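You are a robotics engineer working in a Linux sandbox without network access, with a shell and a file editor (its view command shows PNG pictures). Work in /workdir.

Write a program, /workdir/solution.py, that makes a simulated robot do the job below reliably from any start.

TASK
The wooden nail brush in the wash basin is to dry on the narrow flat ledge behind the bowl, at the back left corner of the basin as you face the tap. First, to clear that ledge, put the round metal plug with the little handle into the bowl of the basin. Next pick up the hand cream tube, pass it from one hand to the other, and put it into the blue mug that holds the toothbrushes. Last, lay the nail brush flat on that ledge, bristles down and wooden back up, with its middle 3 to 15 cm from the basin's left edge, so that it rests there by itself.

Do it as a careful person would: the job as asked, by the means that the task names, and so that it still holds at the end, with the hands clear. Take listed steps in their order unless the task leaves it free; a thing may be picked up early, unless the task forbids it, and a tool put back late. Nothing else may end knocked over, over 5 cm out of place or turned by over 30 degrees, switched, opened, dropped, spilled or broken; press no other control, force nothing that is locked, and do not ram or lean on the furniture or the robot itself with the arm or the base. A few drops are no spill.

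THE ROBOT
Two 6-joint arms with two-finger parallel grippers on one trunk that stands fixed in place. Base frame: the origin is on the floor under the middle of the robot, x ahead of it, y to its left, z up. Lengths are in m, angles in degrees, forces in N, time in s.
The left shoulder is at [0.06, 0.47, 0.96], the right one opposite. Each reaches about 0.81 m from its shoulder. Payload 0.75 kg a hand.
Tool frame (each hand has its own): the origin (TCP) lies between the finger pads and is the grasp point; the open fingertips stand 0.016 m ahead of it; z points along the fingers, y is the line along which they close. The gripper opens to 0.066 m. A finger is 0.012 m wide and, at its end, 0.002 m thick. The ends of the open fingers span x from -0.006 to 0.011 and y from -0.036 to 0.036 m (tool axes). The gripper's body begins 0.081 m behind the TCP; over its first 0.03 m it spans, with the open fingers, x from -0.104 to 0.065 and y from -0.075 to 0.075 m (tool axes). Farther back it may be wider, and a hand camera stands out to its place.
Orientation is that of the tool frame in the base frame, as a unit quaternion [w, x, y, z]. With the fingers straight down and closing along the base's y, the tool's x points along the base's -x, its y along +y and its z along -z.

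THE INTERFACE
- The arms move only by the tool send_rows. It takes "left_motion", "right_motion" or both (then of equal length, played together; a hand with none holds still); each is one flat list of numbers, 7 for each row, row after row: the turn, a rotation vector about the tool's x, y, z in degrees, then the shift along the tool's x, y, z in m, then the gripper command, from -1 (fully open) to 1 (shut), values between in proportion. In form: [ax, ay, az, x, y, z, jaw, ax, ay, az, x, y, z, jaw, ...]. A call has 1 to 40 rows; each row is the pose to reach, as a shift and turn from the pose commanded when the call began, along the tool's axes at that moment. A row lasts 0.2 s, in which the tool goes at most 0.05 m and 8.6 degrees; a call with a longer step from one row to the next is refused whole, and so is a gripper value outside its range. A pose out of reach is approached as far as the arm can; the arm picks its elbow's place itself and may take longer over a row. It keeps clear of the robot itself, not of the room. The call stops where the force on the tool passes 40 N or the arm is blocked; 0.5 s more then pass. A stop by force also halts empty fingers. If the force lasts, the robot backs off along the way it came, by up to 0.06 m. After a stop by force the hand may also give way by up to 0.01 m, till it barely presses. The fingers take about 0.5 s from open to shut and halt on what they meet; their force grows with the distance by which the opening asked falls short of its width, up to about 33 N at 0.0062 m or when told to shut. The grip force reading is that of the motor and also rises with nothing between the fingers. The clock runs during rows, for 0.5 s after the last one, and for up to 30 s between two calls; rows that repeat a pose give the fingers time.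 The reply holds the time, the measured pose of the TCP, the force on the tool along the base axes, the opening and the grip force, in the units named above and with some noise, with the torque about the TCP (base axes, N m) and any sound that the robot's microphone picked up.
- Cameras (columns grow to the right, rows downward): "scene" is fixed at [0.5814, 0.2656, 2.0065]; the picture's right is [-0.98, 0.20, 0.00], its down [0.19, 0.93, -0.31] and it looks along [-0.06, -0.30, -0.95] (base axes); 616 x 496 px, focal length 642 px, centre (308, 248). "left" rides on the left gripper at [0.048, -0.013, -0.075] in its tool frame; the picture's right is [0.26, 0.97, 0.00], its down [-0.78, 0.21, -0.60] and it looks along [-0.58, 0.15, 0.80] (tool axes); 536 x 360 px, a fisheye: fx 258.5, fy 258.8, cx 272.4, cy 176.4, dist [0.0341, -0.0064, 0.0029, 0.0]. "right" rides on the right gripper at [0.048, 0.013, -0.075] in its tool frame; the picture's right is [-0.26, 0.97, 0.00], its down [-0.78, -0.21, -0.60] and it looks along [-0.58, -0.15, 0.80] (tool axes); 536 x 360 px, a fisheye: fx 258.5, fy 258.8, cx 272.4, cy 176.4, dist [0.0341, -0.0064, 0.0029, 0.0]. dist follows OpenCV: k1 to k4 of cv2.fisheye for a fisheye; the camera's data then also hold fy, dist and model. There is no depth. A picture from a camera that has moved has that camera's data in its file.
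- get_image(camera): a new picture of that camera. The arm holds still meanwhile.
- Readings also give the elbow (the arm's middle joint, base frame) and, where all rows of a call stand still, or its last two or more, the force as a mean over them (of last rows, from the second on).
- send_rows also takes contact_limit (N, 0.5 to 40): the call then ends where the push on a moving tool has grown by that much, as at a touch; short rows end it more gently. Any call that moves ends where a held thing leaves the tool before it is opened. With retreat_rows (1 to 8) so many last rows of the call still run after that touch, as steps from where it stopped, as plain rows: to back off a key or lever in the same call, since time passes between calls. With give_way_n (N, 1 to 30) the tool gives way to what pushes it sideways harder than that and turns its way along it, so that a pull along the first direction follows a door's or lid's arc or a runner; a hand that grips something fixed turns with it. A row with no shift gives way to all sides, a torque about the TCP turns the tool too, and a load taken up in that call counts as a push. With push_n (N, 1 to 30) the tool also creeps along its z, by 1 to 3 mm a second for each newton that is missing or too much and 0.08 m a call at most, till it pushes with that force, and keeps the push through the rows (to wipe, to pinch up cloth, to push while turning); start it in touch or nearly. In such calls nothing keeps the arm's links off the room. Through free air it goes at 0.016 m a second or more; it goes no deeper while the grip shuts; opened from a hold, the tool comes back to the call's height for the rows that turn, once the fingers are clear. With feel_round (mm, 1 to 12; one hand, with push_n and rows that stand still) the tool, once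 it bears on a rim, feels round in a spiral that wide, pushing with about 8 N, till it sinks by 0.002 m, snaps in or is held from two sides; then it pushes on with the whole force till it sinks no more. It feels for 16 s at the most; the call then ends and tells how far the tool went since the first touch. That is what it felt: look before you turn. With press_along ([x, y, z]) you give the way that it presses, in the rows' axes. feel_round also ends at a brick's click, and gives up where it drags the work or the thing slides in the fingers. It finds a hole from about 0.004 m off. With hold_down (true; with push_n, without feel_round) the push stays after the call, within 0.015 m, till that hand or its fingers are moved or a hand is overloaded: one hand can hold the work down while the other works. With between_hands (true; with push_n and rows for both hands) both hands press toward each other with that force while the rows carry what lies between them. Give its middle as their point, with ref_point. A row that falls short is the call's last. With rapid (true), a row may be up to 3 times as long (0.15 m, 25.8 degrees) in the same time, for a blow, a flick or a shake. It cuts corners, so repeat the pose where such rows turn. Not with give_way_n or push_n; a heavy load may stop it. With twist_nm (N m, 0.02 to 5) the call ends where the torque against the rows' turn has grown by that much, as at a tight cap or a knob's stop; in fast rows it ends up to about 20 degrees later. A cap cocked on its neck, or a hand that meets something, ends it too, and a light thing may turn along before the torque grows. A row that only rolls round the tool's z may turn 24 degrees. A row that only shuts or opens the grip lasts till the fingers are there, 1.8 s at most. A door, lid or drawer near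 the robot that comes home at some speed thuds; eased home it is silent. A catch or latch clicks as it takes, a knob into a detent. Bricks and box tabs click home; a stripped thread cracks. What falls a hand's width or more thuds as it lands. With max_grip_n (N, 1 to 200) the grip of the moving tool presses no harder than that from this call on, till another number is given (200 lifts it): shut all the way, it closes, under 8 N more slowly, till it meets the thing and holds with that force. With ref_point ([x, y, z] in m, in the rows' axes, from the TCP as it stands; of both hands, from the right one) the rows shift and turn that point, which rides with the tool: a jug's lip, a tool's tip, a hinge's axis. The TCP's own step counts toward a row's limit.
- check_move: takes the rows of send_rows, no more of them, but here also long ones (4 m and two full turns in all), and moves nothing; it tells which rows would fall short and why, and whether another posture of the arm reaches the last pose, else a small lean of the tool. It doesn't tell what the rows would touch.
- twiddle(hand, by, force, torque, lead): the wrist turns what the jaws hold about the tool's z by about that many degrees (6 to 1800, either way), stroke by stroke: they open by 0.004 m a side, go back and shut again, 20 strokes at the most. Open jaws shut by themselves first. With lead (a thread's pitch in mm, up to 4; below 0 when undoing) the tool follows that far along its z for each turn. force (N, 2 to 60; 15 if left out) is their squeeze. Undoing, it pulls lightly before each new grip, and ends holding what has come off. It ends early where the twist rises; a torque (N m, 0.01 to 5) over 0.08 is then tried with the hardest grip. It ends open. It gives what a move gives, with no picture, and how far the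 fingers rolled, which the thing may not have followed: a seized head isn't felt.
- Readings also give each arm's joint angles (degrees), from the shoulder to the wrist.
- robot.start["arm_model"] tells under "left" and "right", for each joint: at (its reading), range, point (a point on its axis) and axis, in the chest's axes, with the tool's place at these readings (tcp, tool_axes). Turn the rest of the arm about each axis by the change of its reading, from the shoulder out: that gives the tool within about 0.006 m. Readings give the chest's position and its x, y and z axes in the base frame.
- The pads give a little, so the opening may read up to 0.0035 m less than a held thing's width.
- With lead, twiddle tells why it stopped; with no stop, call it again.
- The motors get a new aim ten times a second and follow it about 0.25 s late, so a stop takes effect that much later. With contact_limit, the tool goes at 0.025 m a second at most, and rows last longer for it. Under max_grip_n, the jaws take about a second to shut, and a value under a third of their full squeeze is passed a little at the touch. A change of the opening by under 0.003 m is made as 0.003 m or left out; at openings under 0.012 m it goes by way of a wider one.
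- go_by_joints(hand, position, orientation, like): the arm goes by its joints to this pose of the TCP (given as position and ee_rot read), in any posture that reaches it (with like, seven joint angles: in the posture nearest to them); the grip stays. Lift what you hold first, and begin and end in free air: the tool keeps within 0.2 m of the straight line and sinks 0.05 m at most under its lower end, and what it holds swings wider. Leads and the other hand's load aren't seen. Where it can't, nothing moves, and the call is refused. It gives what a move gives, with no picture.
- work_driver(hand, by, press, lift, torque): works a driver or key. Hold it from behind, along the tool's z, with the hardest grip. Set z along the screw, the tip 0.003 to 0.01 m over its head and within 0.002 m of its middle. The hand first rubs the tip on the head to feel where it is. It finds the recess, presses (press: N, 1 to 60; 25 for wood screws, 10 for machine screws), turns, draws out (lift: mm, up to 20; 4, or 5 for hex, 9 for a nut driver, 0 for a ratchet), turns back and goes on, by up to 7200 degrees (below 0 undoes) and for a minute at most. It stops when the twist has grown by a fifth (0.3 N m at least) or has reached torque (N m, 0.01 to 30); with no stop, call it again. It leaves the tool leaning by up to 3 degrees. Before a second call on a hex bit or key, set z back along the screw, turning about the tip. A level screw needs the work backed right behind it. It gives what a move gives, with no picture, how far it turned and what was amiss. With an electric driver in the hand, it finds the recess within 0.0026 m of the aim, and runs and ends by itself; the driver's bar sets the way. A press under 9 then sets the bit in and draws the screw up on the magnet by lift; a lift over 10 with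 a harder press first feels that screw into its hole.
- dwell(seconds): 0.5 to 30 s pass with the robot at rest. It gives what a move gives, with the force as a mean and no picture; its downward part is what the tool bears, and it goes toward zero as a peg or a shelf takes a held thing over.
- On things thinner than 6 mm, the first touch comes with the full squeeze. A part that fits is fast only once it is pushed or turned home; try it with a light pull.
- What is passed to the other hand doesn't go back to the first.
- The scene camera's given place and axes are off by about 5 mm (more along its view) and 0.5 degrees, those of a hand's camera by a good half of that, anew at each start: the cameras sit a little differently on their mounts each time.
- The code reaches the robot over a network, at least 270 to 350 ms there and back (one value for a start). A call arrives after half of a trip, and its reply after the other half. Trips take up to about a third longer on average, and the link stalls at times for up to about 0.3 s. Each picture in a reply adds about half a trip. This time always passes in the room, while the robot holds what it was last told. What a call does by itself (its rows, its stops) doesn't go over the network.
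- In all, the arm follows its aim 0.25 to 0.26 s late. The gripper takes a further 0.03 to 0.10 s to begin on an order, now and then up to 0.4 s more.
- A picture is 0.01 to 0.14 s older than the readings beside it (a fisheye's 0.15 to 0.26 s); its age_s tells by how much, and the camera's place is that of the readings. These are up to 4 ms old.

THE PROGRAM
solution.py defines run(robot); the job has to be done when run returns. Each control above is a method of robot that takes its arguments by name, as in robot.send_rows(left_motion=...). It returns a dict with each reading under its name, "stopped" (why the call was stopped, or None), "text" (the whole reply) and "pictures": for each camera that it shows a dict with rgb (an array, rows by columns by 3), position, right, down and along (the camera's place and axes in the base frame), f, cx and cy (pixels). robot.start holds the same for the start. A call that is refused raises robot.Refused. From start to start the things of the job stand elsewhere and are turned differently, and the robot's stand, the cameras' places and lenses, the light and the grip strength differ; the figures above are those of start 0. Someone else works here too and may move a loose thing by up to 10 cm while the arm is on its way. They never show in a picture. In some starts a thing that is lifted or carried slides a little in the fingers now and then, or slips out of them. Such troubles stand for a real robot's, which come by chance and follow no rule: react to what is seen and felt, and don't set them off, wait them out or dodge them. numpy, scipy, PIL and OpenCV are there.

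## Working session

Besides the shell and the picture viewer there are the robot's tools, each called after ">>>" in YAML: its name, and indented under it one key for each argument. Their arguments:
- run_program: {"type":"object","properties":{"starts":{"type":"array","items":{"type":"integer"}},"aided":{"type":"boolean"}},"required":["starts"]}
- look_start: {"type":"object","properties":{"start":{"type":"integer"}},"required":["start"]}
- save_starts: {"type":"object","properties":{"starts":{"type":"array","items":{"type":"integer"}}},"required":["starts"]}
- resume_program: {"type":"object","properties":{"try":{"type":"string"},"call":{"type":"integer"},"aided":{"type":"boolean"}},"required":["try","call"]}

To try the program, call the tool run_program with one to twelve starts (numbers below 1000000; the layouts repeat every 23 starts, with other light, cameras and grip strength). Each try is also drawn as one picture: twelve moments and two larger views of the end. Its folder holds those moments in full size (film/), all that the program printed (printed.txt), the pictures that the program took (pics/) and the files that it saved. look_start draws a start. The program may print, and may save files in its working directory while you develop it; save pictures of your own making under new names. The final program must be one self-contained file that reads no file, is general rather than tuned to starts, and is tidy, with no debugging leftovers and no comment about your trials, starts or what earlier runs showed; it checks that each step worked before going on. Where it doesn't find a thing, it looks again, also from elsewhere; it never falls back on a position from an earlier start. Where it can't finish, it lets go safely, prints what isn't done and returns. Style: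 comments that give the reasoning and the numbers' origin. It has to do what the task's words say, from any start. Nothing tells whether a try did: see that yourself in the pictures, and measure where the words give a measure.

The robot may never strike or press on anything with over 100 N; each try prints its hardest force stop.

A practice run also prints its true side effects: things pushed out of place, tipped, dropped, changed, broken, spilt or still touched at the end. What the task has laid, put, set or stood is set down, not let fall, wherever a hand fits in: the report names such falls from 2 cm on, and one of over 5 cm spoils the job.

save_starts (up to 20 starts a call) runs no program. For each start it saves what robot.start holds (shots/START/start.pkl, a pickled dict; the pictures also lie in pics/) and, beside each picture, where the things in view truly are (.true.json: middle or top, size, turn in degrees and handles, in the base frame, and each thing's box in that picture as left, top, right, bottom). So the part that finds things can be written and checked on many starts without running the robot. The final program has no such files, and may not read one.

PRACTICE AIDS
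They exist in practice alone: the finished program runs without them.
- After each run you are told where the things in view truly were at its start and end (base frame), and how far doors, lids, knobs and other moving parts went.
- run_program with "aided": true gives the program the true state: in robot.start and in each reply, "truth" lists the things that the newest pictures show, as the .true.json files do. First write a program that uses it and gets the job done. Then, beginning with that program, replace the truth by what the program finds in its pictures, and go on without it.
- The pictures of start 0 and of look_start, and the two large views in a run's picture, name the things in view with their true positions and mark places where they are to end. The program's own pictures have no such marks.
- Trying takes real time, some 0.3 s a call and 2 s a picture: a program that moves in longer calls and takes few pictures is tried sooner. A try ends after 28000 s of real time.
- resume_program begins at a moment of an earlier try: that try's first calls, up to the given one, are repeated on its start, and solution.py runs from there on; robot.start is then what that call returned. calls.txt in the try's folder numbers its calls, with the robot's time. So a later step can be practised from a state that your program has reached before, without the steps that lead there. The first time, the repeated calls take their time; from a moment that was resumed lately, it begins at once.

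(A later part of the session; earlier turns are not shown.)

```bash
# ---------------------------------------------------------------- the job

MUG_HEIGHT, MUG_FLOOR = 0.105, 0.005
KNOB, BAND, BELOW_CRIMP = 0.021, 0.037, 0.106  # the heights at which the plug and the tube are gripped
ATTEMPTS = 5


class Job(Worker):
    def __init__(self, robot):
        super().__init__(robot)
        self.placed = set()  # what has been set down by a hand since it was last taken
        self.passed = False

    # ------------------------------------------------------------ the plug

    def bowl_spots(self, rest):
        """A thing at rest on the bowl's floor, and how much each spot is disliked."""
        x, y, yaw = grid(np.arange(-0.06, 0.061, 0.02), np.arange(-0.12, 0.141, 0.02), np.arange(-180, 180, 15))
        spots = self.room.basin @ Pose(BOWL_MIDDLE + np.c_[x, y, 0 * x], about_z(yaw)) @ rest
        # Near the middle, but off the drain, whose round edge would be taken for the plug's.
        dislike = np.hypot(x, y) / 0.1 + (shortfall(np.hypot(x - DRAIN, y), 0.065) / 0.015) ** 2
        if "brush" in self.room.things:
            # Room for the plug's disc and a finger beside the brush.
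            gap = block_gap(self.room.things["brush"].inverse()(spots.p), *BLOCKS["brush"][0])
            dislike += (shortfall(gap, 0.05) / 0.01) ** 2
        return spots, dislike

    def move_plug(self):
        arm = self.left
        if not arm.load:
            if lies_upright(self.room.things["plug"]):
                pitches = np.arange(25, 56, 5)
                later = self.later_costs(arm, grasps(KNOB, 0, pitches, 0, 0.004), *self.bowl_spots(Pose()), 0.046)
                heading, pitch = grid(np.arange(-180, 180, 6), pitches)
                self.pick_up(arm, "plug", grasps(KNOB, heading, pitch, 0, 0.004), 0.046, (0.004, 0.022),
                             np.interp(pitch, pitches, later))
            else:
                # Tipped over, it has its knob underneath, so it is taken across its disc.
                options = grasps(0.002, *grid((-90, 90), np.arange(90, 171, 10), (0, 180)), -0.004)
                self.pick_up(arm, "plug", options, WIDE, (0.04, 0.052))
        by_knob = arm.opening < 0.03
        self.set_down(arm, *self.bowl_spots(RESTS["plug"][0 if by_knob else 1]), 0.046 if by_knob else WIDE)
        self.placed.add("plug")
        self.watch(arm, "plug")

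    def plug_is_in_bowl(self):
        return self.room.in_bowl(self.room.things["plug"].p)

    # ------------------------------------------------------------ the tube

    def take_tube(self):
        """The left hand takes it low, by its band, which leaves the crimp for the right."""
        if lies_upright(self.room.things["tube"]):
            heading, pitch, depth = grid(np.arange(-180, 180, 5), np.arange(45, 71, 5), (0, 0.007))
        else:
            heading, pitch, depth = grid((-90, 90), np.arange(60, 121, 5), (-0.003,))
        # The other hand will come along the crimp. If that points across this hand, it has to come
        # askew to miss this one, the less so the flatter this one lies.
        across = shortfall(54 + 1.45 * (pitch - 55), np.abs(wrap(heading, 180))) / 15
        self.pick_up(self.left, "tube", grasps(BAND, heading, pitch, 0, depth), 0.052, (0.02, 0.04),
                     across ** 2 + depth / 0.01)

    def mug_spots(self):
        """The tube just over the mug's floor, on the side that the toothbrushes lean away from, at any turn."""
        place = self.room.things["mug"].p + [-0.007, 0.011, MUG_FLOOR + 0.007]
        return Pose(place, about_z(np.arange(-180, 180, 3)))

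    def mug_costs(self, hold):
        tools = self.mug_spots() @ hold.inverse()
        return self.costs(self.right, [tools + height * UP for height in (0.13, 0.09, 0.045, 0)], 0.03, load=False)

    def crimp_pitch(self):
        """How the right hand must hold the tube to get it upright into the mug."""
        pitches = np.arange(56, 85, 4)
        cost = [self.mug_costs(grasps(BELOW_CRIMP, 0, pitch, 180).inverse())[0].min() for pitch in pitches]
        return pitches[np.argmin(cost + ((pitches - 72) / 20) ** 2)]

    def plan_meeting(self, pitch):
        """Where the left hand offers the tube, and the right hand's grasp in the tube's frame."""
        left, right = self.left, self.right
        middle = self.room.basin.at(BOWL_MIDDLE)

        def layout(rows, end):
            grasp = grasps(BELOW_CRIMP, end + rows[:, 6], pitch, 180)
            tube = Pose(rows[:, :3], about_z(rows[:, 3] - end) @ about_x(rows[:, 4]) @ about_y(rows[:, 5]))
            return tube, grasp

        def score(rows, end):
            tube, grasp = layout(rows, end)
            giver = left.posture(tube @ left.hold.inverse(), 1)
            leaving = left.posture(drawn_back(tube @ left.hold.inverse(), 0.08), 1)
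            taker = np.array([right.posture(drawn_back(tube @ grasp, distance), 1) for distance in (0, LOOK_FROM)])
            giving, taking = left.balls(giver), right.balls(taker[0], 0.044)
            cost = (np.maximum(left.strain(giver), left.strain(leaving)) + right.strain(taker).max(0)
                    + giving.crowding(self.room, 0.025) + taking.crowding(self.room, 0.025)
                    + left.balls(giver, load=False).crowding(taking, 0.005))
            # Upright and low over the bowl, a tube that slips does no harm.
            astray = shortfall(FLOOR_HALF - 0.04, np.abs(tube.p - middle)[:, :2])
            cost += (length(astray) / 0.03) ** 2 + ((tube.p[:, 2] - RIM_HEIGHT) / 0.15) ** 2
            return -cost - (angle_between(tube.z, UP) / 25) ** 2 - (rows[:, 6] / 14) ** 2

        start, spread = [0.41, -0.03, 0.87, 90, 0, 0, 0], [0.03, 0.05, 0.03, 30, 12, 12, 12]
        found = {end: search(lambda rows: score(rows, end), start, spread, rounds=14) for end in (0, 180)}
        end = max(found, key=lambda end: found[end][1])
        tube, grasp = layout(found[end][0][None], end)
        return tube[0], grasp[0]

    def watch_offered(self, arm, name):
        """Where the right hand sees the tube that the left one holds."""
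        views = [self.look(arm)]
        tube = fit(LOOKS[name], views, self.left.tool @ self.left.hold, 0.004, 3, BELOW_CRIMP)
        if borne_out([CRIMP], views, tube) < 0.35:
            raise Trouble("the tube is not where the left hand should hold it")
        return tube

    def pass_tube(self):
        left, right = self.left, self.right
        for _ in range(3):
            planned = left.hold
            tube, grasp = self.plan_meeting(self.crimp_pitch())
            self.travel(left, left.posture(tube @ left.hold.inverse(), 1))
            self.check_hold(left)
            if angle_between(left.hold.z, planned.z) < 8:  # else it has swung on the way
                break
        self.room.things["tube"] = left.tool @ left.hold
        try:
            self.take(right, "tube", lambda tube, last: tube @ grasp, 0.044, (0.004, 0.025), self.watch_offered)
        finally:
            self.room.things.pop("tube", None)
        self.let_go(left, WIDE)
        self.passed = True
        left.move(drawn_back(left.tool, 0.08))
        right.grip(0)  # with the other hand gone, it settles between the pads
        self.check_hold(right, [self.look(left), self.look(right)])

    def retake_tube(self):
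        """Once passed on, the tube stays with the right hand, which needs it near its upper end."""
        if lies_upright(self.room.things["tube"]):
            options = grasps(BELOW_CRIMP, *grid((0, 180), np.arange(56, 85, 4)), 180)
            self.pick_up(self.right, "tube", options, 0.044, (0.004, 0.025))
        else:
            # Lying, it can only be pinched by its narrow sides, with the very fingertips.
            options = grasps(0.092, *grid((-90, 90), np.arange(56, 85, 4)), 180, -0.009)
            self.pick_up(self.right, "tube", options, 0.06, (0.03, 0.048))

    def plan_stowing(self, last=None):
        """Where the tube is to stand in the mug, and which way the wrist bends for that."""
        cost, postures = self.mug_costs(self.right.hold)
        spots = self.mug_spots()
        if last is not None:
            cost += angle_between(spots.x, last.x) / 5 + 10 * (postures[:, 4] * self.right.angles[4] < 0)
        best = np.argmin(cost)
        if cost[best] > OUT_OF_REACH:
            raise Trouble("the right hand cannot get the tube into the mug as it holds it")
        return spots[best], np.sign(postures[best, 4])

    def side_view(self):
        """The left camera's view of the mug, shifted so that it has the mug where the right one has."""
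        view = self.look(self.left)
        mug, share = refit("mug", view, self.room.things["mug"])
        miss = self.room.things["mug"].p - mug.p
        if length(miss) > 0.025:
            raise Trouble("the mug is no longer where it was")
        view.camera += miss
        return view

    def stow_tube(self):
        """The right camera looks along the tube and cannot tell how it hangs, so the left one watches."""
        left, right = self.left, self.right
        spot, bent = self.plan_stowing()
        # From here the mug shows above the fingers; nearer, they and the tube hide it.
        tool = spot @ right.hold.inverse()
        self.travel(right, right.posture(tool + (0.045 * UP - 0.11 * unit(tool.z * [1, 1, 0])), bent))
        self.face(left, self.room.things["mug"].at(MUG_HEIGHT * UP), distance=0.37, dip=15, heading=-55)
        self.watch(right, "mug")
        # Its foot first keeps so far above the rim that a slide in the fingers does no harm.
        spot, bent = self.plan_stowing(spot)
        self.travel(right, right.posture((spot + (MUG_HEIGHT + 0.025) * UP) @ right.hold.inverse(), bent))
        for attempt in range(6):
            self.check_hold(right, [self.side_view(), self.look(right)])
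            tube = right.tool @ right.hold
            if attempt and length((tube.p - spot.p)[:2]) < 0.003 + 0.001 * attempt and angle_between(tube.z, UP) < 6:
                break
            spot = self.plan_stowing(spot)[0]
            right.move((spot + (MUG_HEIGHT + 0.008) * UP) @ right.hold.inverse(), pace=0.008, within=0.003)
        else:
            raise Trouble("the tube did not get over the mug")
        right.move(spot @ right.hold.inverse(), pace=0.006, within=0.005)
        self.let_go(right, right.opening + 0.016)  # no wider, for the toothbrushes
        self.placed.add("tube")
        self.room.things["tube"] = spot
        right.move(drawn_back(right.tool, 0.09) + 0.02 * UP, pace=0.008)

    def move_tube(self):
        if not self.right.load:
            if self.passed:
                self.retake_tube()
            else:
                if not self.left.load:
                    self.take_tube()
                self.pass_tube()
        self.stow_tube()

    def tube_is_in_mug(self):
        """In the mug only its crimp shows, 2 cm above the rim."""
        standing = self.room.things["mug"] + MUG_FLOOR * UP
        guess = Pose(standing.p, self.room.things["tube"].R)
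        for take_picture in (lambda: self.look(self.left), lambda: self.look(self.right), self.overview):
            views = [take_picture()]
            tube = fit([CRIMP], views, guess, (0.014, 0.014, 0.004), (4, 4, 30), 0.123)
            miss = tube.at(0.123 * UP) - standing.at(0.123 * UP)
            if borne_out([CRIMP], views, tube) > 0.35 and length(miss[:2]) < 0.042 and abs(miss[2]) < 0.015:
                return True
        return False

    # ------------------------------------------------------------ the brush

    def ledge_spots(self):
        """The brush on the ledge, and how much each spot is disliked.

        Its middle is to lie 3 to 15 cm from the left edge, so 9 cm leaves most room for error."""
        x, inset, yaw = grid((0.152, 0.158, 0.164), (0.07, 0.09, 0.11), np.arange(-180, 180, 10))
        spots = self.room.basin @ Pose(np.c_[x, BASIN_HALF[1] - inset, 0 * x], about_z(yaw))
        reach = 0.04 * np.abs(np.cos(np.radians(yaw))) + 0.012
        tight = np.hypot(shortfall(x - reach, LEDGE_EDGE + 0.015), shortfall(WALL - x - reach, 0.035))
        return spots, (tight / 0.015) ** 2 + ((inset - 0.09) / 0.04) ** 2

    def move_brush(self):
        arm = self.left
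        spots, dislike = self.ledge_spots()
        if not arm.load:
            if not lies_upright(self.room.things["brush"]):
                raise Trouble("the brush has fallen over")
            options = grasps(0.026, *grid((0, 180), np.arange(15, 56, 5)), 0, 0.002)
            self.pick_up(arm, "brush", options, 0.058, (0.028, 0.042), self.later_costs(arm, options, spots, dislike, 0.056))
        self.set_down(arm, spots, dislike, 0.056)
        self.placed.add("brush")
        self.watch(arm, "brush")

    def brush_is_on_ledge(self):
        """Flat and bristles down on the ledge, with a centimetre to spare each way."""
        brush = self.room.basin.inverse() @ self.room.things["brush"]
        x, y, z = brush.p
        return (angle_between(brush.z, UP) < 10 and abs(z) < 0.015
                and LEDGE_EDGE + 0.02 < x < WALL - 0.02 and 0.04 < BASIN_HALF[1] - y < 0.14)

    # ------------------------------------------------------------ all of it

    def recover(self, name):
        """Draw the empty hands clear, and find the thing again unless a hand still holds it."""
        for arm in (self.right, self.left):
            if not arm.load:
                self.draw_clear(arm)
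        holder = next((arm for arm in (self.left, self.right) if arm.load), None)
        if holder is None:
            self.seek(name)
        else:
            holder.move(holder.tool + 0.02 * UP, pace=0.008)
            self.check_hold(holder)
            if name == "tube":
                self.spot_anew("mug", self.overview())

    def see_to(self, name, move, is_done):
        """Carry out a step and check it, trying again from wherever things then are."""
        for attempt in range(ATTEMPTS):
            try:
                if attempt:
                    self.recover(name)
                    if name in self.placed and is_done():
                        return True
                self.placed.discard(name)
                move()
                if is_done():
                    return True
                print(f"The {name} did not end up where it should.")
            except Trouble as trouble:
                print(f"Trouble with the {name}: {trouble}.")
        return False

    def give_up(self):
        """Leave in the bowl what a hand still holds."""
        for arm in (self.left, self.right):
            if arm.load:
                thing = arm.tool @ arm.hold
                rest = min(RESTS[arm.load], key=lambda rest: abs(rest.z[2] - thing.z[2]))
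                self.set_down(arm, *self.bowl_spots(rest), WIDE)

    def do(self):
        """Returns the steps that are not done."""
        self.survey()
        undone = []
        for name, move, is_done, place in (("plug", self.move_plug, self.plug_is_in_bowl, "in the bowl"),
                                           ("tube", self.move_tube, self.tube_is_in_mug, "in the mug"),
                                           ("brush", self.move_brush, self.brush_is_on_ledge, "flat on the ledge")):
            if not self.see_to(name, move, is_done):
                undone.append(f"the {name} is not {place}")
                self.give_up()
        for arm in (self.left, self.right):
            self.draw_clear(arm)
        return undone


def run(robot):
    try:
        undone = Job(robot).do()
    except Trouble as trouble:
        undone = [f"the job had to be broken off, as {trouble}"]
    print("Not done: " + "; ".join(undone) + "." if undone else "The job is done.")
E
python - <<'E'
s=open('p2_room.py').read()
s=s.replace("FLOOR_HALF, BOWL_SLOPE =","DRAIN = 0.013  # ahead of the bowl's middle\nLEFT_LEDGE, RIGHT_LEDGE = np.array([0.16, 0.2, 0]), np.array([0.16, -0.2, 0])\nFLOOR_HALF, BOWL_SLOPE =")
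s=s.replace("    def distance(self, places):\n        local = (places - self.basin.p)","    def distance(self, places, but=None):\n        local = (places - self.basin.p)")
s=s.replace("            for block in BLOCKS[name]:\n","            for block in BLOCKS[name] if name != but else []:\n")
s=s.replace('''    def spots(self):
        """Free points 5 mm apart on all that a thing can lie on''','''    def spots(self, name):
        """Points 5 mm apart on all that is free for a thing to lie on''').replace("self.distance(spots + 0.03 * UP) > -0.002","self.distance(spots + 0.03 * UP, but=name) > -0.002")
open('p2_room.py','w').write(s)
s=open('p5_job.py').read().replace("LOOK_FROM = 0.11  #","OUT_OF_REACH = 1000  # the cost of a pose that an arm cannot take\nLOOK_FROM = 0.11  #"); open('p5_job.py','w').write(s)
s=open('p3_things.py').read()
a=s.index('LOOKS = {'); b=s.index('BASIN_LOOK'); body=s[a:b]
i=body.index('    # Chrome has'); j=body.index('    # Its glossy')
new=body[:i]+body[j:].replace('counts=PARTLY_HIDDEN)]}','counts=PARTLY_HIDDEN)],')+body[i:j].rstrip().rstrip(',')+'}\n'
s=s[:a]+new+s[b:]; open('p3_things.py','w').write(s)
E
cat > devwrap.py <<'E'


# ---- dev only
import pickle as _pickle, traceback as _tb, sys as _sys
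class Logged:
    def __init__(s, robot):
        s._r = robot; s.start = robot.start; s.Refused = robot.Refused; s.log = [('start', robot.start)]; s.job = None
    def __getattr__(s, n):
        def f(**k):
            names = []; fr = _sys._getframe(1)
            while fr: 
                names.append(fr.f_code.co_name); me = fr.f_locals.get('self')
                if isinstance(me, Job): s.job = me
                fr = fr.f_back
            tag = '/'.join(x for x in names[::-1] if x not in ('<module>', 'run', '_run', 'do', 'see_to', 'call', 'send', 'play_rows', 'look', '<genexpr>', '<lambda>', 'f', 'main'))
            j = s.job; state = j and dict(things={a: (b.p, b.R) for a, b in j.room.things.items()}, basin=(j.room.basin.p, j.room.basin.R), scene=j.scene_shift.copy(),
                arms={a.name: dict(mis=a.misreading, mount=j.cameras[a].mount_shift, load=a.load, hold=a.hold and (a.hold.p, a.hold.R)) for a in (j.left, j.right)})
            r = getattr(s._r, n)(**k); r['args'] = (n, k); r['state'] = state; s.log.append((tag[-70:], r)); return r
        return f
_run = run
def run(robot):
    robot = Logged(robot)
    try: _run(robot)
    except Exception: print(_tb.format_exc()[-900:])
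    finally: _pickle.dump(robot.log, open('log.pkl', 'wb'))
E
cat > build.sh <<'E'
#!/bin/bash
cd /workdir/dev; cat p0_head.py p1_view.py p2_room.py p3_things.py p4_arm.py p5_job.py "$@" > ../solution.py; python -c "import ast;ast.parse(open('/workdir/solution.py').read())"; wc -l ../solution.py
E
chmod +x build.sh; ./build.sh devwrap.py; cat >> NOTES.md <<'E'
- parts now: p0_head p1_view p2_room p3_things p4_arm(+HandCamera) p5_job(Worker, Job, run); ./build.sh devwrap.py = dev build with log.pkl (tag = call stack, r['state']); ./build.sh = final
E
python - <<'E'
import sys,time; sys.path.insert(0,'/workdir/dev')
from lv import *
for s in (5,10,21,37):
    d,T=shot(s); v=View(d['pictures']['scene']); t=time.time(); room=Room(locate_basin(v)); line=f'{s} {room.basin.p} {heading_of(room.basin.x):.1f}'
    for n in LOOKS:
        P=locate(n,v,room.spots(n))
        if P is not None: room.things[n]=P
        line+=f' {n} '+('none' if P is None else '%s q%.2f'%((P.p-room.basin.p).round(3)[:2],borne_out(LOOKS[n],[v],P)))
    print(line,'%.0fs'%(time.time()-t))
E
```

```text
1494 ../solution.py
5 [ 0.509 -0.039  0.812] -0.5 mug [ 0.168 -0.218] q0.58 soap [0.178 0.084] q0.33 plug [0.182 0.255] q0.60 tube none brush [-0.055  0.087] q0.65 7s
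10 [0.507 0.045 0.812] -0.4 mug [ 0.169 -0.215] q0.52 soap [0.179 0.089] q0.27 plug [0.155 0.232] q0.75 tube none brush [-0.055  0.088] q0.70 7s
21 [ 0.508 -0.061  0.812] 0.3 mug [ 0.174 -0.22 ] q0.60 soap [0.183 0.085] q0.29 plug [0.184 0.256] q0.64 tube none brush [-0.055  0.083] q0.76 8s
37 [ 0.514 -0.068  0.812] 0.1 mug [ 0.171 -0.215] q0.58 soap [0.179 0.087] q0.31 plug [0.125 0.253] q0.66 tube none brush [-0.056  0.087] q0.62 6s
```

```bash
cd /workdir; ls; ls dev; cat dev/build.sh; wc -l dev/p*.py; cat dev/p0_head.py dev/p1_view.py
```

```text
dev
pics
runs
shots
solution.py
start0
aided.py
build.sh
cache.py
common.py
devlog.py
devwrap.py
e1.py
e2.py
e3.py
explib.py
fake.py
lg.py
lv.py
mont.py
old
p0_head.py
p1_view.py
p2_room.py
p3_things.py
p4_arm.py
p5_job.py
pk.py
pool.py
t1.py
t10.py
t11.py
t12.py
t13.py
t14.py
t15.py
t16.py
t17.py
t18.py
t19.py
t2.py
t20.py
t21.py
t22.py
t23.py
t24.py
t3.py
t4.py
t5.py
t6.py
t7.py
t8.py
x1.py
x2.py
#!/bin/bash
cd /workdir/dev; cat p0_head.py p1_view.py p2_room.py p3_things.py p4_arm.py p5_job.py "$@" > ../solution.py; python -c "import ast;ast.parse(open('/workdir/solution.py').read())"; wc -l ../solution.py
  120 dev/p0_head.py
  168 dev/p1_view.py
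  103 dev/p2_room.py
  234 dev/p3_things.py
  251 dev/p4_arm.py
  593 dev/p5_job.py
   12 dev/pk.py
   24 dev/pool.py
 1505 total
import itertools
from functools import cache, cached_property

import cv2
import numpy as np
from scipy.spatial.transform import Rotation


class Trouble(Exception):
    """A step did not go as it should."""


# ---------------------------------------------------------------- geometry
# Lengths are in m and angles in degrees. Nearly everything takes whole arrays of cases at once.

UP = np.array([0.0, 0.0, 1.0])


def turn(vector):
    """Rotation matrices for rotation vectors."""
    matrices = Rotation.from_rotvec(np.array(vector, float).reshape(-1, 3), degrees=True).as_matrix()
    return matrices.reshape(np.shape(vector) + (3,))


def turn_of(matrix):
    return Rotation.from_matrix(matrix).as_rotvec(degrees=True)


def about_x(angle):
    return turn(np.multiply.outer(angle, [1, 0, 0]))


def about_y(angle):
    return turn(np.multiply.outer(angle, [0, 1, 0]))


def about_z(angle):
    return turn(np.multiply.outer(angle, UP))


def length(vector):
    return np.linalg.norm(vector, axis=-1)


def unit(vector):
    return vector / (length(vector)[..., None] + 1e-12)


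def angle_between(a, b):
    return np.degrees(np.arccos(np.clip((unit(a) * unit(b)).sum(-1), -1, 1)))


def heading_of(vector):
    return np.degrees(np.arctan2(vector[..., 1], vector[..., 0]))


def wrap(angle, period=360):
    return (angle + period / 2) % period - period / 2


def shortfall(value, wanted):
    return np.maximum(wanted - value, 0)


def grid(*ranges):
    """All combinations of the ranges, as one column for each."""
    return np.array(list(itertools.product(*ranges)), float).T


class Pose:
    """A place p and axes R (columns). Poses chain with @; calling one maps points."""

    def __init__(self, p=(0, 0, 0), R=np.eye(3)):
        cases = np.broadcast_shapes(np.shape(p)[:-1], np.shape(R)[:-2])
        self.p = np.broadcast_to(p, cases + (3,)).astype(float)
        self.R = np.broadcast_to(R, cases + (3, 3)).astype(float)
        self.x, self.y, self.z = np.moveaxis(self.R, -1, 0)

    def __matmul__(self, other):
        return Pose(self.at(other.p), self.R @ other.R)

    def __add__(self, shift):
        return Pose(self.p + shift, self.R)

    def __getitem__(self, index):
        return Pose(self.p[index], self.R[index])

    def __call__(self, points):
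        return np.asarray(points, float) @ np.swapaxes(self.R, -1, -2) + self.p[..., None, :]

    def at(self, point):
        return self.p + (self.R @ np.asarray(point, float)[..., None])[..., 0]

    def inverse(self):
        back = Pose(R=np.swapaxes(self.R, -1, -2))
        return back + back.at(-self.p)

    def line_to(self, goal, shares):
        swing = turn_of(goal.R @ self.R.T)
        return Pose(self.p + np.outer(shares, goal.p - self.p), turn(np.outer(shares, swing)) @ self.R)


def search(score, start, spread, rounds=18, crowd=150):
    """Maximise score (rows of numbers -> values) by drawing ever closer round the best fifth."""
    random = np.random.default_rng(0)
    mean, cover = np.array(start, float), np.diag(np.square(np.array(spread, float)))
    best, best_value = mean, score(mean[None])[0]
    floor = cover * 1e-6
    for _ in range(rounds):
        rows = mean + random.standard_normal((crowd, len(mean))) @ np.linalg.cholesky(cover + floor).T
        values = score(rows)
        order = np.argsort(-values)[:crowd // 5]
        if values[order[0]] > best_value:
            best, best_value = rows[order[0]], values[order[0]]
        weights = np.log(len(order) + 1) - np.log(np.arange(1, len(order) + 1))
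        weights /= weights.sum()
        steps = rows[order] - mean
        cover = 0.3 * cover + 0.7 * (steps.T * weights) @ steps
        mean = mean + weights @ steps
    return best, best_value


# ---------------------------------------------------------------- pictures

# Sections through a finger, a little generous: tool z, lowest and highest x, thickness.
FINGER_SECTIONS = np.array([[0.019, -0.001, 0.007, 0.002], [-0.002, -0.005, 0.011, 0.012],
                            [-0.025, -0.010, 0.014, 0.026], [-0.038, -0.013, 0.020, 0.045],
                            [-0.052, -0.015, 0.018, 0.040], [-0.075, -0.022, 0.010, 0.038]])

# The outline of the two open fingertips as the left camera sees them (tool frame; the right
# camera sees the mirror image): along the top edge, across the tip, back along the pad.
TIP_OUTLINES = np.array([
    [[0.0118, -0.0468, -0.0037], [0.0068, -0.0348, 0.0219], [-0.0020, -0.0338, 0.0180], [-0.0046, -0.0338, -0.0180]],
    [[0.0118, 0.0452, -0.0016], [0.0079, 0.0342, 0.0190], [-0.0002, 0.0322, 0.0151], [-0.0065, 0.0322, -0.0138]]])


class View:
    """One picture, with the camera that took it."""

    def __init__(self, picture):
        self.rgb = np.ascontiguousarray(picture["rgb"])
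        axes = np.column_stack([picture["right"], picture["down"], picture["along"]])
        self.camera = Pose(picture["position"], Rotation.from_matrix(axes).as_matrix())
        self.focal = np.array([picture["f"], picture.get("fy", picture["f"])])
        self.centre = np.array([picture["cx"], picture["cy"]])
        self.fisheye = np.array(picture["dist"]) if picture.get("model") == "fisheye" else None
        self.open_view = np.ones(self.rgb.shape[:2], np.float32)
        self.blurred = {}

    def bend(self, angle):
        square = angle * angle
        k = self.fisheye.tolist()
        return angle * (1 + square * (k[0] + square * (k[1] + square * (k[2] + square * k[3]))))

    def project(self, points):
        x, y, z = np.moveaxis((points - self.camera.p) @ self.camera.R, -1, 0).astype(np.float32)
        if self.fisheye is None:
            scale = 1 / np.maximum(z, 1e-3)
        else:
            radius = np.hypot(x, y) + 1e-9
            scale = self.bend(np.arctan2(radius, z)) / radius
        return np.stack([x * scale, y * scale], -1) * self.focal + self.centre

    def rays(self, pixels):
        flat = (np.asarray(pixels, float) - self.centre) / self.focal
        if self.fisheye is not None:
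            angle = bent = length(flat)[..., None] + 1e-9
            for _ in range(8):
                angle = angle * bent / self.bend(angle)
            flat = flat * np.tan(np.minimum(angle, 1.5)) / bent
        return unit(np.concatenate([flat, np.ones_like(flat[..., :1])], -1)) @ self.camera.R.T

    def pixel_size(self, point):
        return length(point - self.camera.p) / self.focal[0]

    def read(self, name, pixels, blur=0.0):
        """The values of a layer at pixels (cases, points, 2); 0 outside the picture."""
        blur = round(float(blur), 1)
        if (name, blur) not in self.blurred:
            layer = getattr(self, name).astype(np.float32)
            self.blurred[name, blur] = cv2.GaussianBlur(layer, (0, 0), blur) if blur else layer
        return cv2.remap(self.blurred[name, blur], pixels.astype(np.float32), None, cv2.INTER_LINEAR)

    @cached_property
    def light(self):
        """Log brightness, so that a contrast is the same number in any light."""
        return np.log(self.rgb.mean(2, dtype=np.float32) + 12)

    @cached_property
    def grain(self):
        """The way that edges run, as a vector at twice their angle: about 1 long on any clear edge."""
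        # Taking off a wider blur drops the soft edges of shadows.
        down, right = np.gradient(cv2.GaussianBlur(self.light, (0, 0), 0.8) - cv2.GaussianBlur(self.light, (0, 0), 4))
        # Weighed against its neighbourhood, a faint edge counts as much as a strong one; 0.01 is noise.
        scale = 1.5 * cv2.GaussianBlur(down ** 2 + right ** 2, (0, 0), 2) + 0.01 ** 2
        return np.dstack([down ** 2 - right ** 2, -2 * down * right]) * (self.open_view / scale)[..., None]

    @cached_property
    def tints(self):
        """Log red, green and blue, less those of the picture's white (the basin and the tiles)."""
        logs = np.log(self.rgb.astype(np.float32) + 12)
        white = (self.light > np.percentile(self.light, 60)) & (self.rgb.max(2) < 250)
        return np.moveaxis(logs - np.median(logs[white], 0), -1, 0)

    def verdict(self, share):
        """How far each pixel speaks for a colour and how far against it, from its share of it.

        Dark pixels tell little against it: they may be a finger that is in the way."""
        vote = np.clip((share - 0.45) / 0.3, -1, 1)
        lit = np.clip((self.tints.mean(0) + 1.25) / 0.4, 0.12, 1) * self.open_view
        return np.dstack([np.maximum(vote, 0), np.maximum(-vote, 0) * lit])

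    # The divisors are the things' usual differences between the tints.
    @cached_property
    def green(self):
        red, green, blue = self.tints
        return self.verdict(np.minimum((green - red) / 0.42, (green - blue) / 0.36))

    @cached_property
    def greenish(self):
        """Even a trace of green, as from a stripe of a pixel or two."""
        red, green, blue = self.tints
        return np.clip((cv2.GaussianBlur(np.minimum(green - red, green - blue), (0, 0), 0.8) - 0.04) / 0.1, 0, 1)

    @cached_property
    def wood(self):
        red, green, blue = self.tints
        return self.verdict(np.minimum((red - green) / 0.2, (green - blue) / 0.28))

    @cached_property
    def sky_blue(self):
        red, green, blue = self.tints
        return self.verdict(np.min([(green - red) / 0.22, (blue - green) / 0.2, (green + 1.5) / 0.6], 0))

    @cached_property
    def navy(self):
        red, green, blue = self.tints
        return self.verdict(np.minimum((blue - np.maximum(red, green)) / 0.24, -green / 1.5))

    def hide_fingers(self, tool, opening):
        """Mask out the hand's own fingers and the black corners of the fisheye."""
        z = np.linspace(*FINGER_SECTIONS[[0, -1], 0], 13)
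        low, high, thick = (np.interp(-z, -FINGER_SECTIONS[:, 0], column) for column in FINGER_SECTIONS.T[1:])
        hidden = np.zeros(self.rgb.shape[:2], np.uint8)
        for side in (-1, 1):
            corners = np.stack([np.c_[x, side * (opening / 2 + share * thick), z]
                                for x in (low, high) for share in (0, 1)], 1)
            pixels = self.project(tool(corners)).round().astype(np.int32)
            for slab in range(len(z) - 1):
                cv2.fillConvexPoly(hidden, cv2.convexHull(pixels[slab:slab + 2].reshape(-1, 2)), 1)
        rows, columns = np.indices(hidden.shape)
        hidden[np.hypot(columns - self.centre[0], rows - self.centre[1]) > 1.08 * self.focal[0]] = 1
        self.open_view = 1 - cv2.dilate(hidden, np.ones((7, 7), np.uint8)).astype(np.float32)

    def mount_shift(self, tool, side):
        """How far a hand camera sits off its given place (tool axes), from the open fingertips.

        Also gives the share of their outline that stood out, from 0 to 1."""
        along = np.linspace(0.08, 0.92, 8)[:, None, None, None]
        outline = TIP_OUTLINES * [1, side, 1]
        points, ahead = (tool((outline[:, :-1] + share * np.diff(outline, axis=1)).reshape(-1, 3))
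                         for share in (along, along + 0.02))
        outward = unit(self.project(ahead) - self.project(points))[:, ::-1] * [1, -1] * side
        outward *= np.tile(np.repeat([1, -1], 3), 8)[:, None]
        shift = np.zeros(3)
        for reach, spread in ((4.0, 0.003), (1.5, 0.001)):
            def contrast(shifts):
                pixels = self.project(points - (shifts @ tool.R.T)[:, None])
                outside, inside = (self.read("light", pixels + step * outward, reach / 2) for step in (reach, -reach))
                return np.tanh((outside - inside) / 0.7).mean(1)

            shift, value = search(contrast, shift, [spread] * 3, rounds=12)
        return shift, value

    def lines(self):
        """The straight edges in view: the normal of the plane through each and the camera, and its
        length in pixels."""
        grey = cv2.GaussianBlur(self.light, (0, 0), 0.9)
        grey = np.clip((grey - np.percentile(grey, 99)) * 170 + 250, 0, 255).astype(np.uint8)
        found = cv2.createLineSegmentDetector(cv2.LSD_REFINE_ADV, 0.8, 0.6, 1.0).detect(grey)[0]
        if found is None:
            return np.zeros((0, 3)), np.zeros(0)
        ends = found.reshape(-1, 2, 2)
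        size = length(ends[:, 1] - ends[:, 0])
        along = ends[:, :1] + np.linspace(0, 1, 7)[None, :, None] * (ends[:, 1:] - ends[:, :1])
        keep = (size > 12) & (self.read("open_view", along).mean(1) > 0.8)
        rays = self.rays(ends[keep])
        return unit(np.cross(rays[:, 0], rays[:, 1])), size[keep]
```

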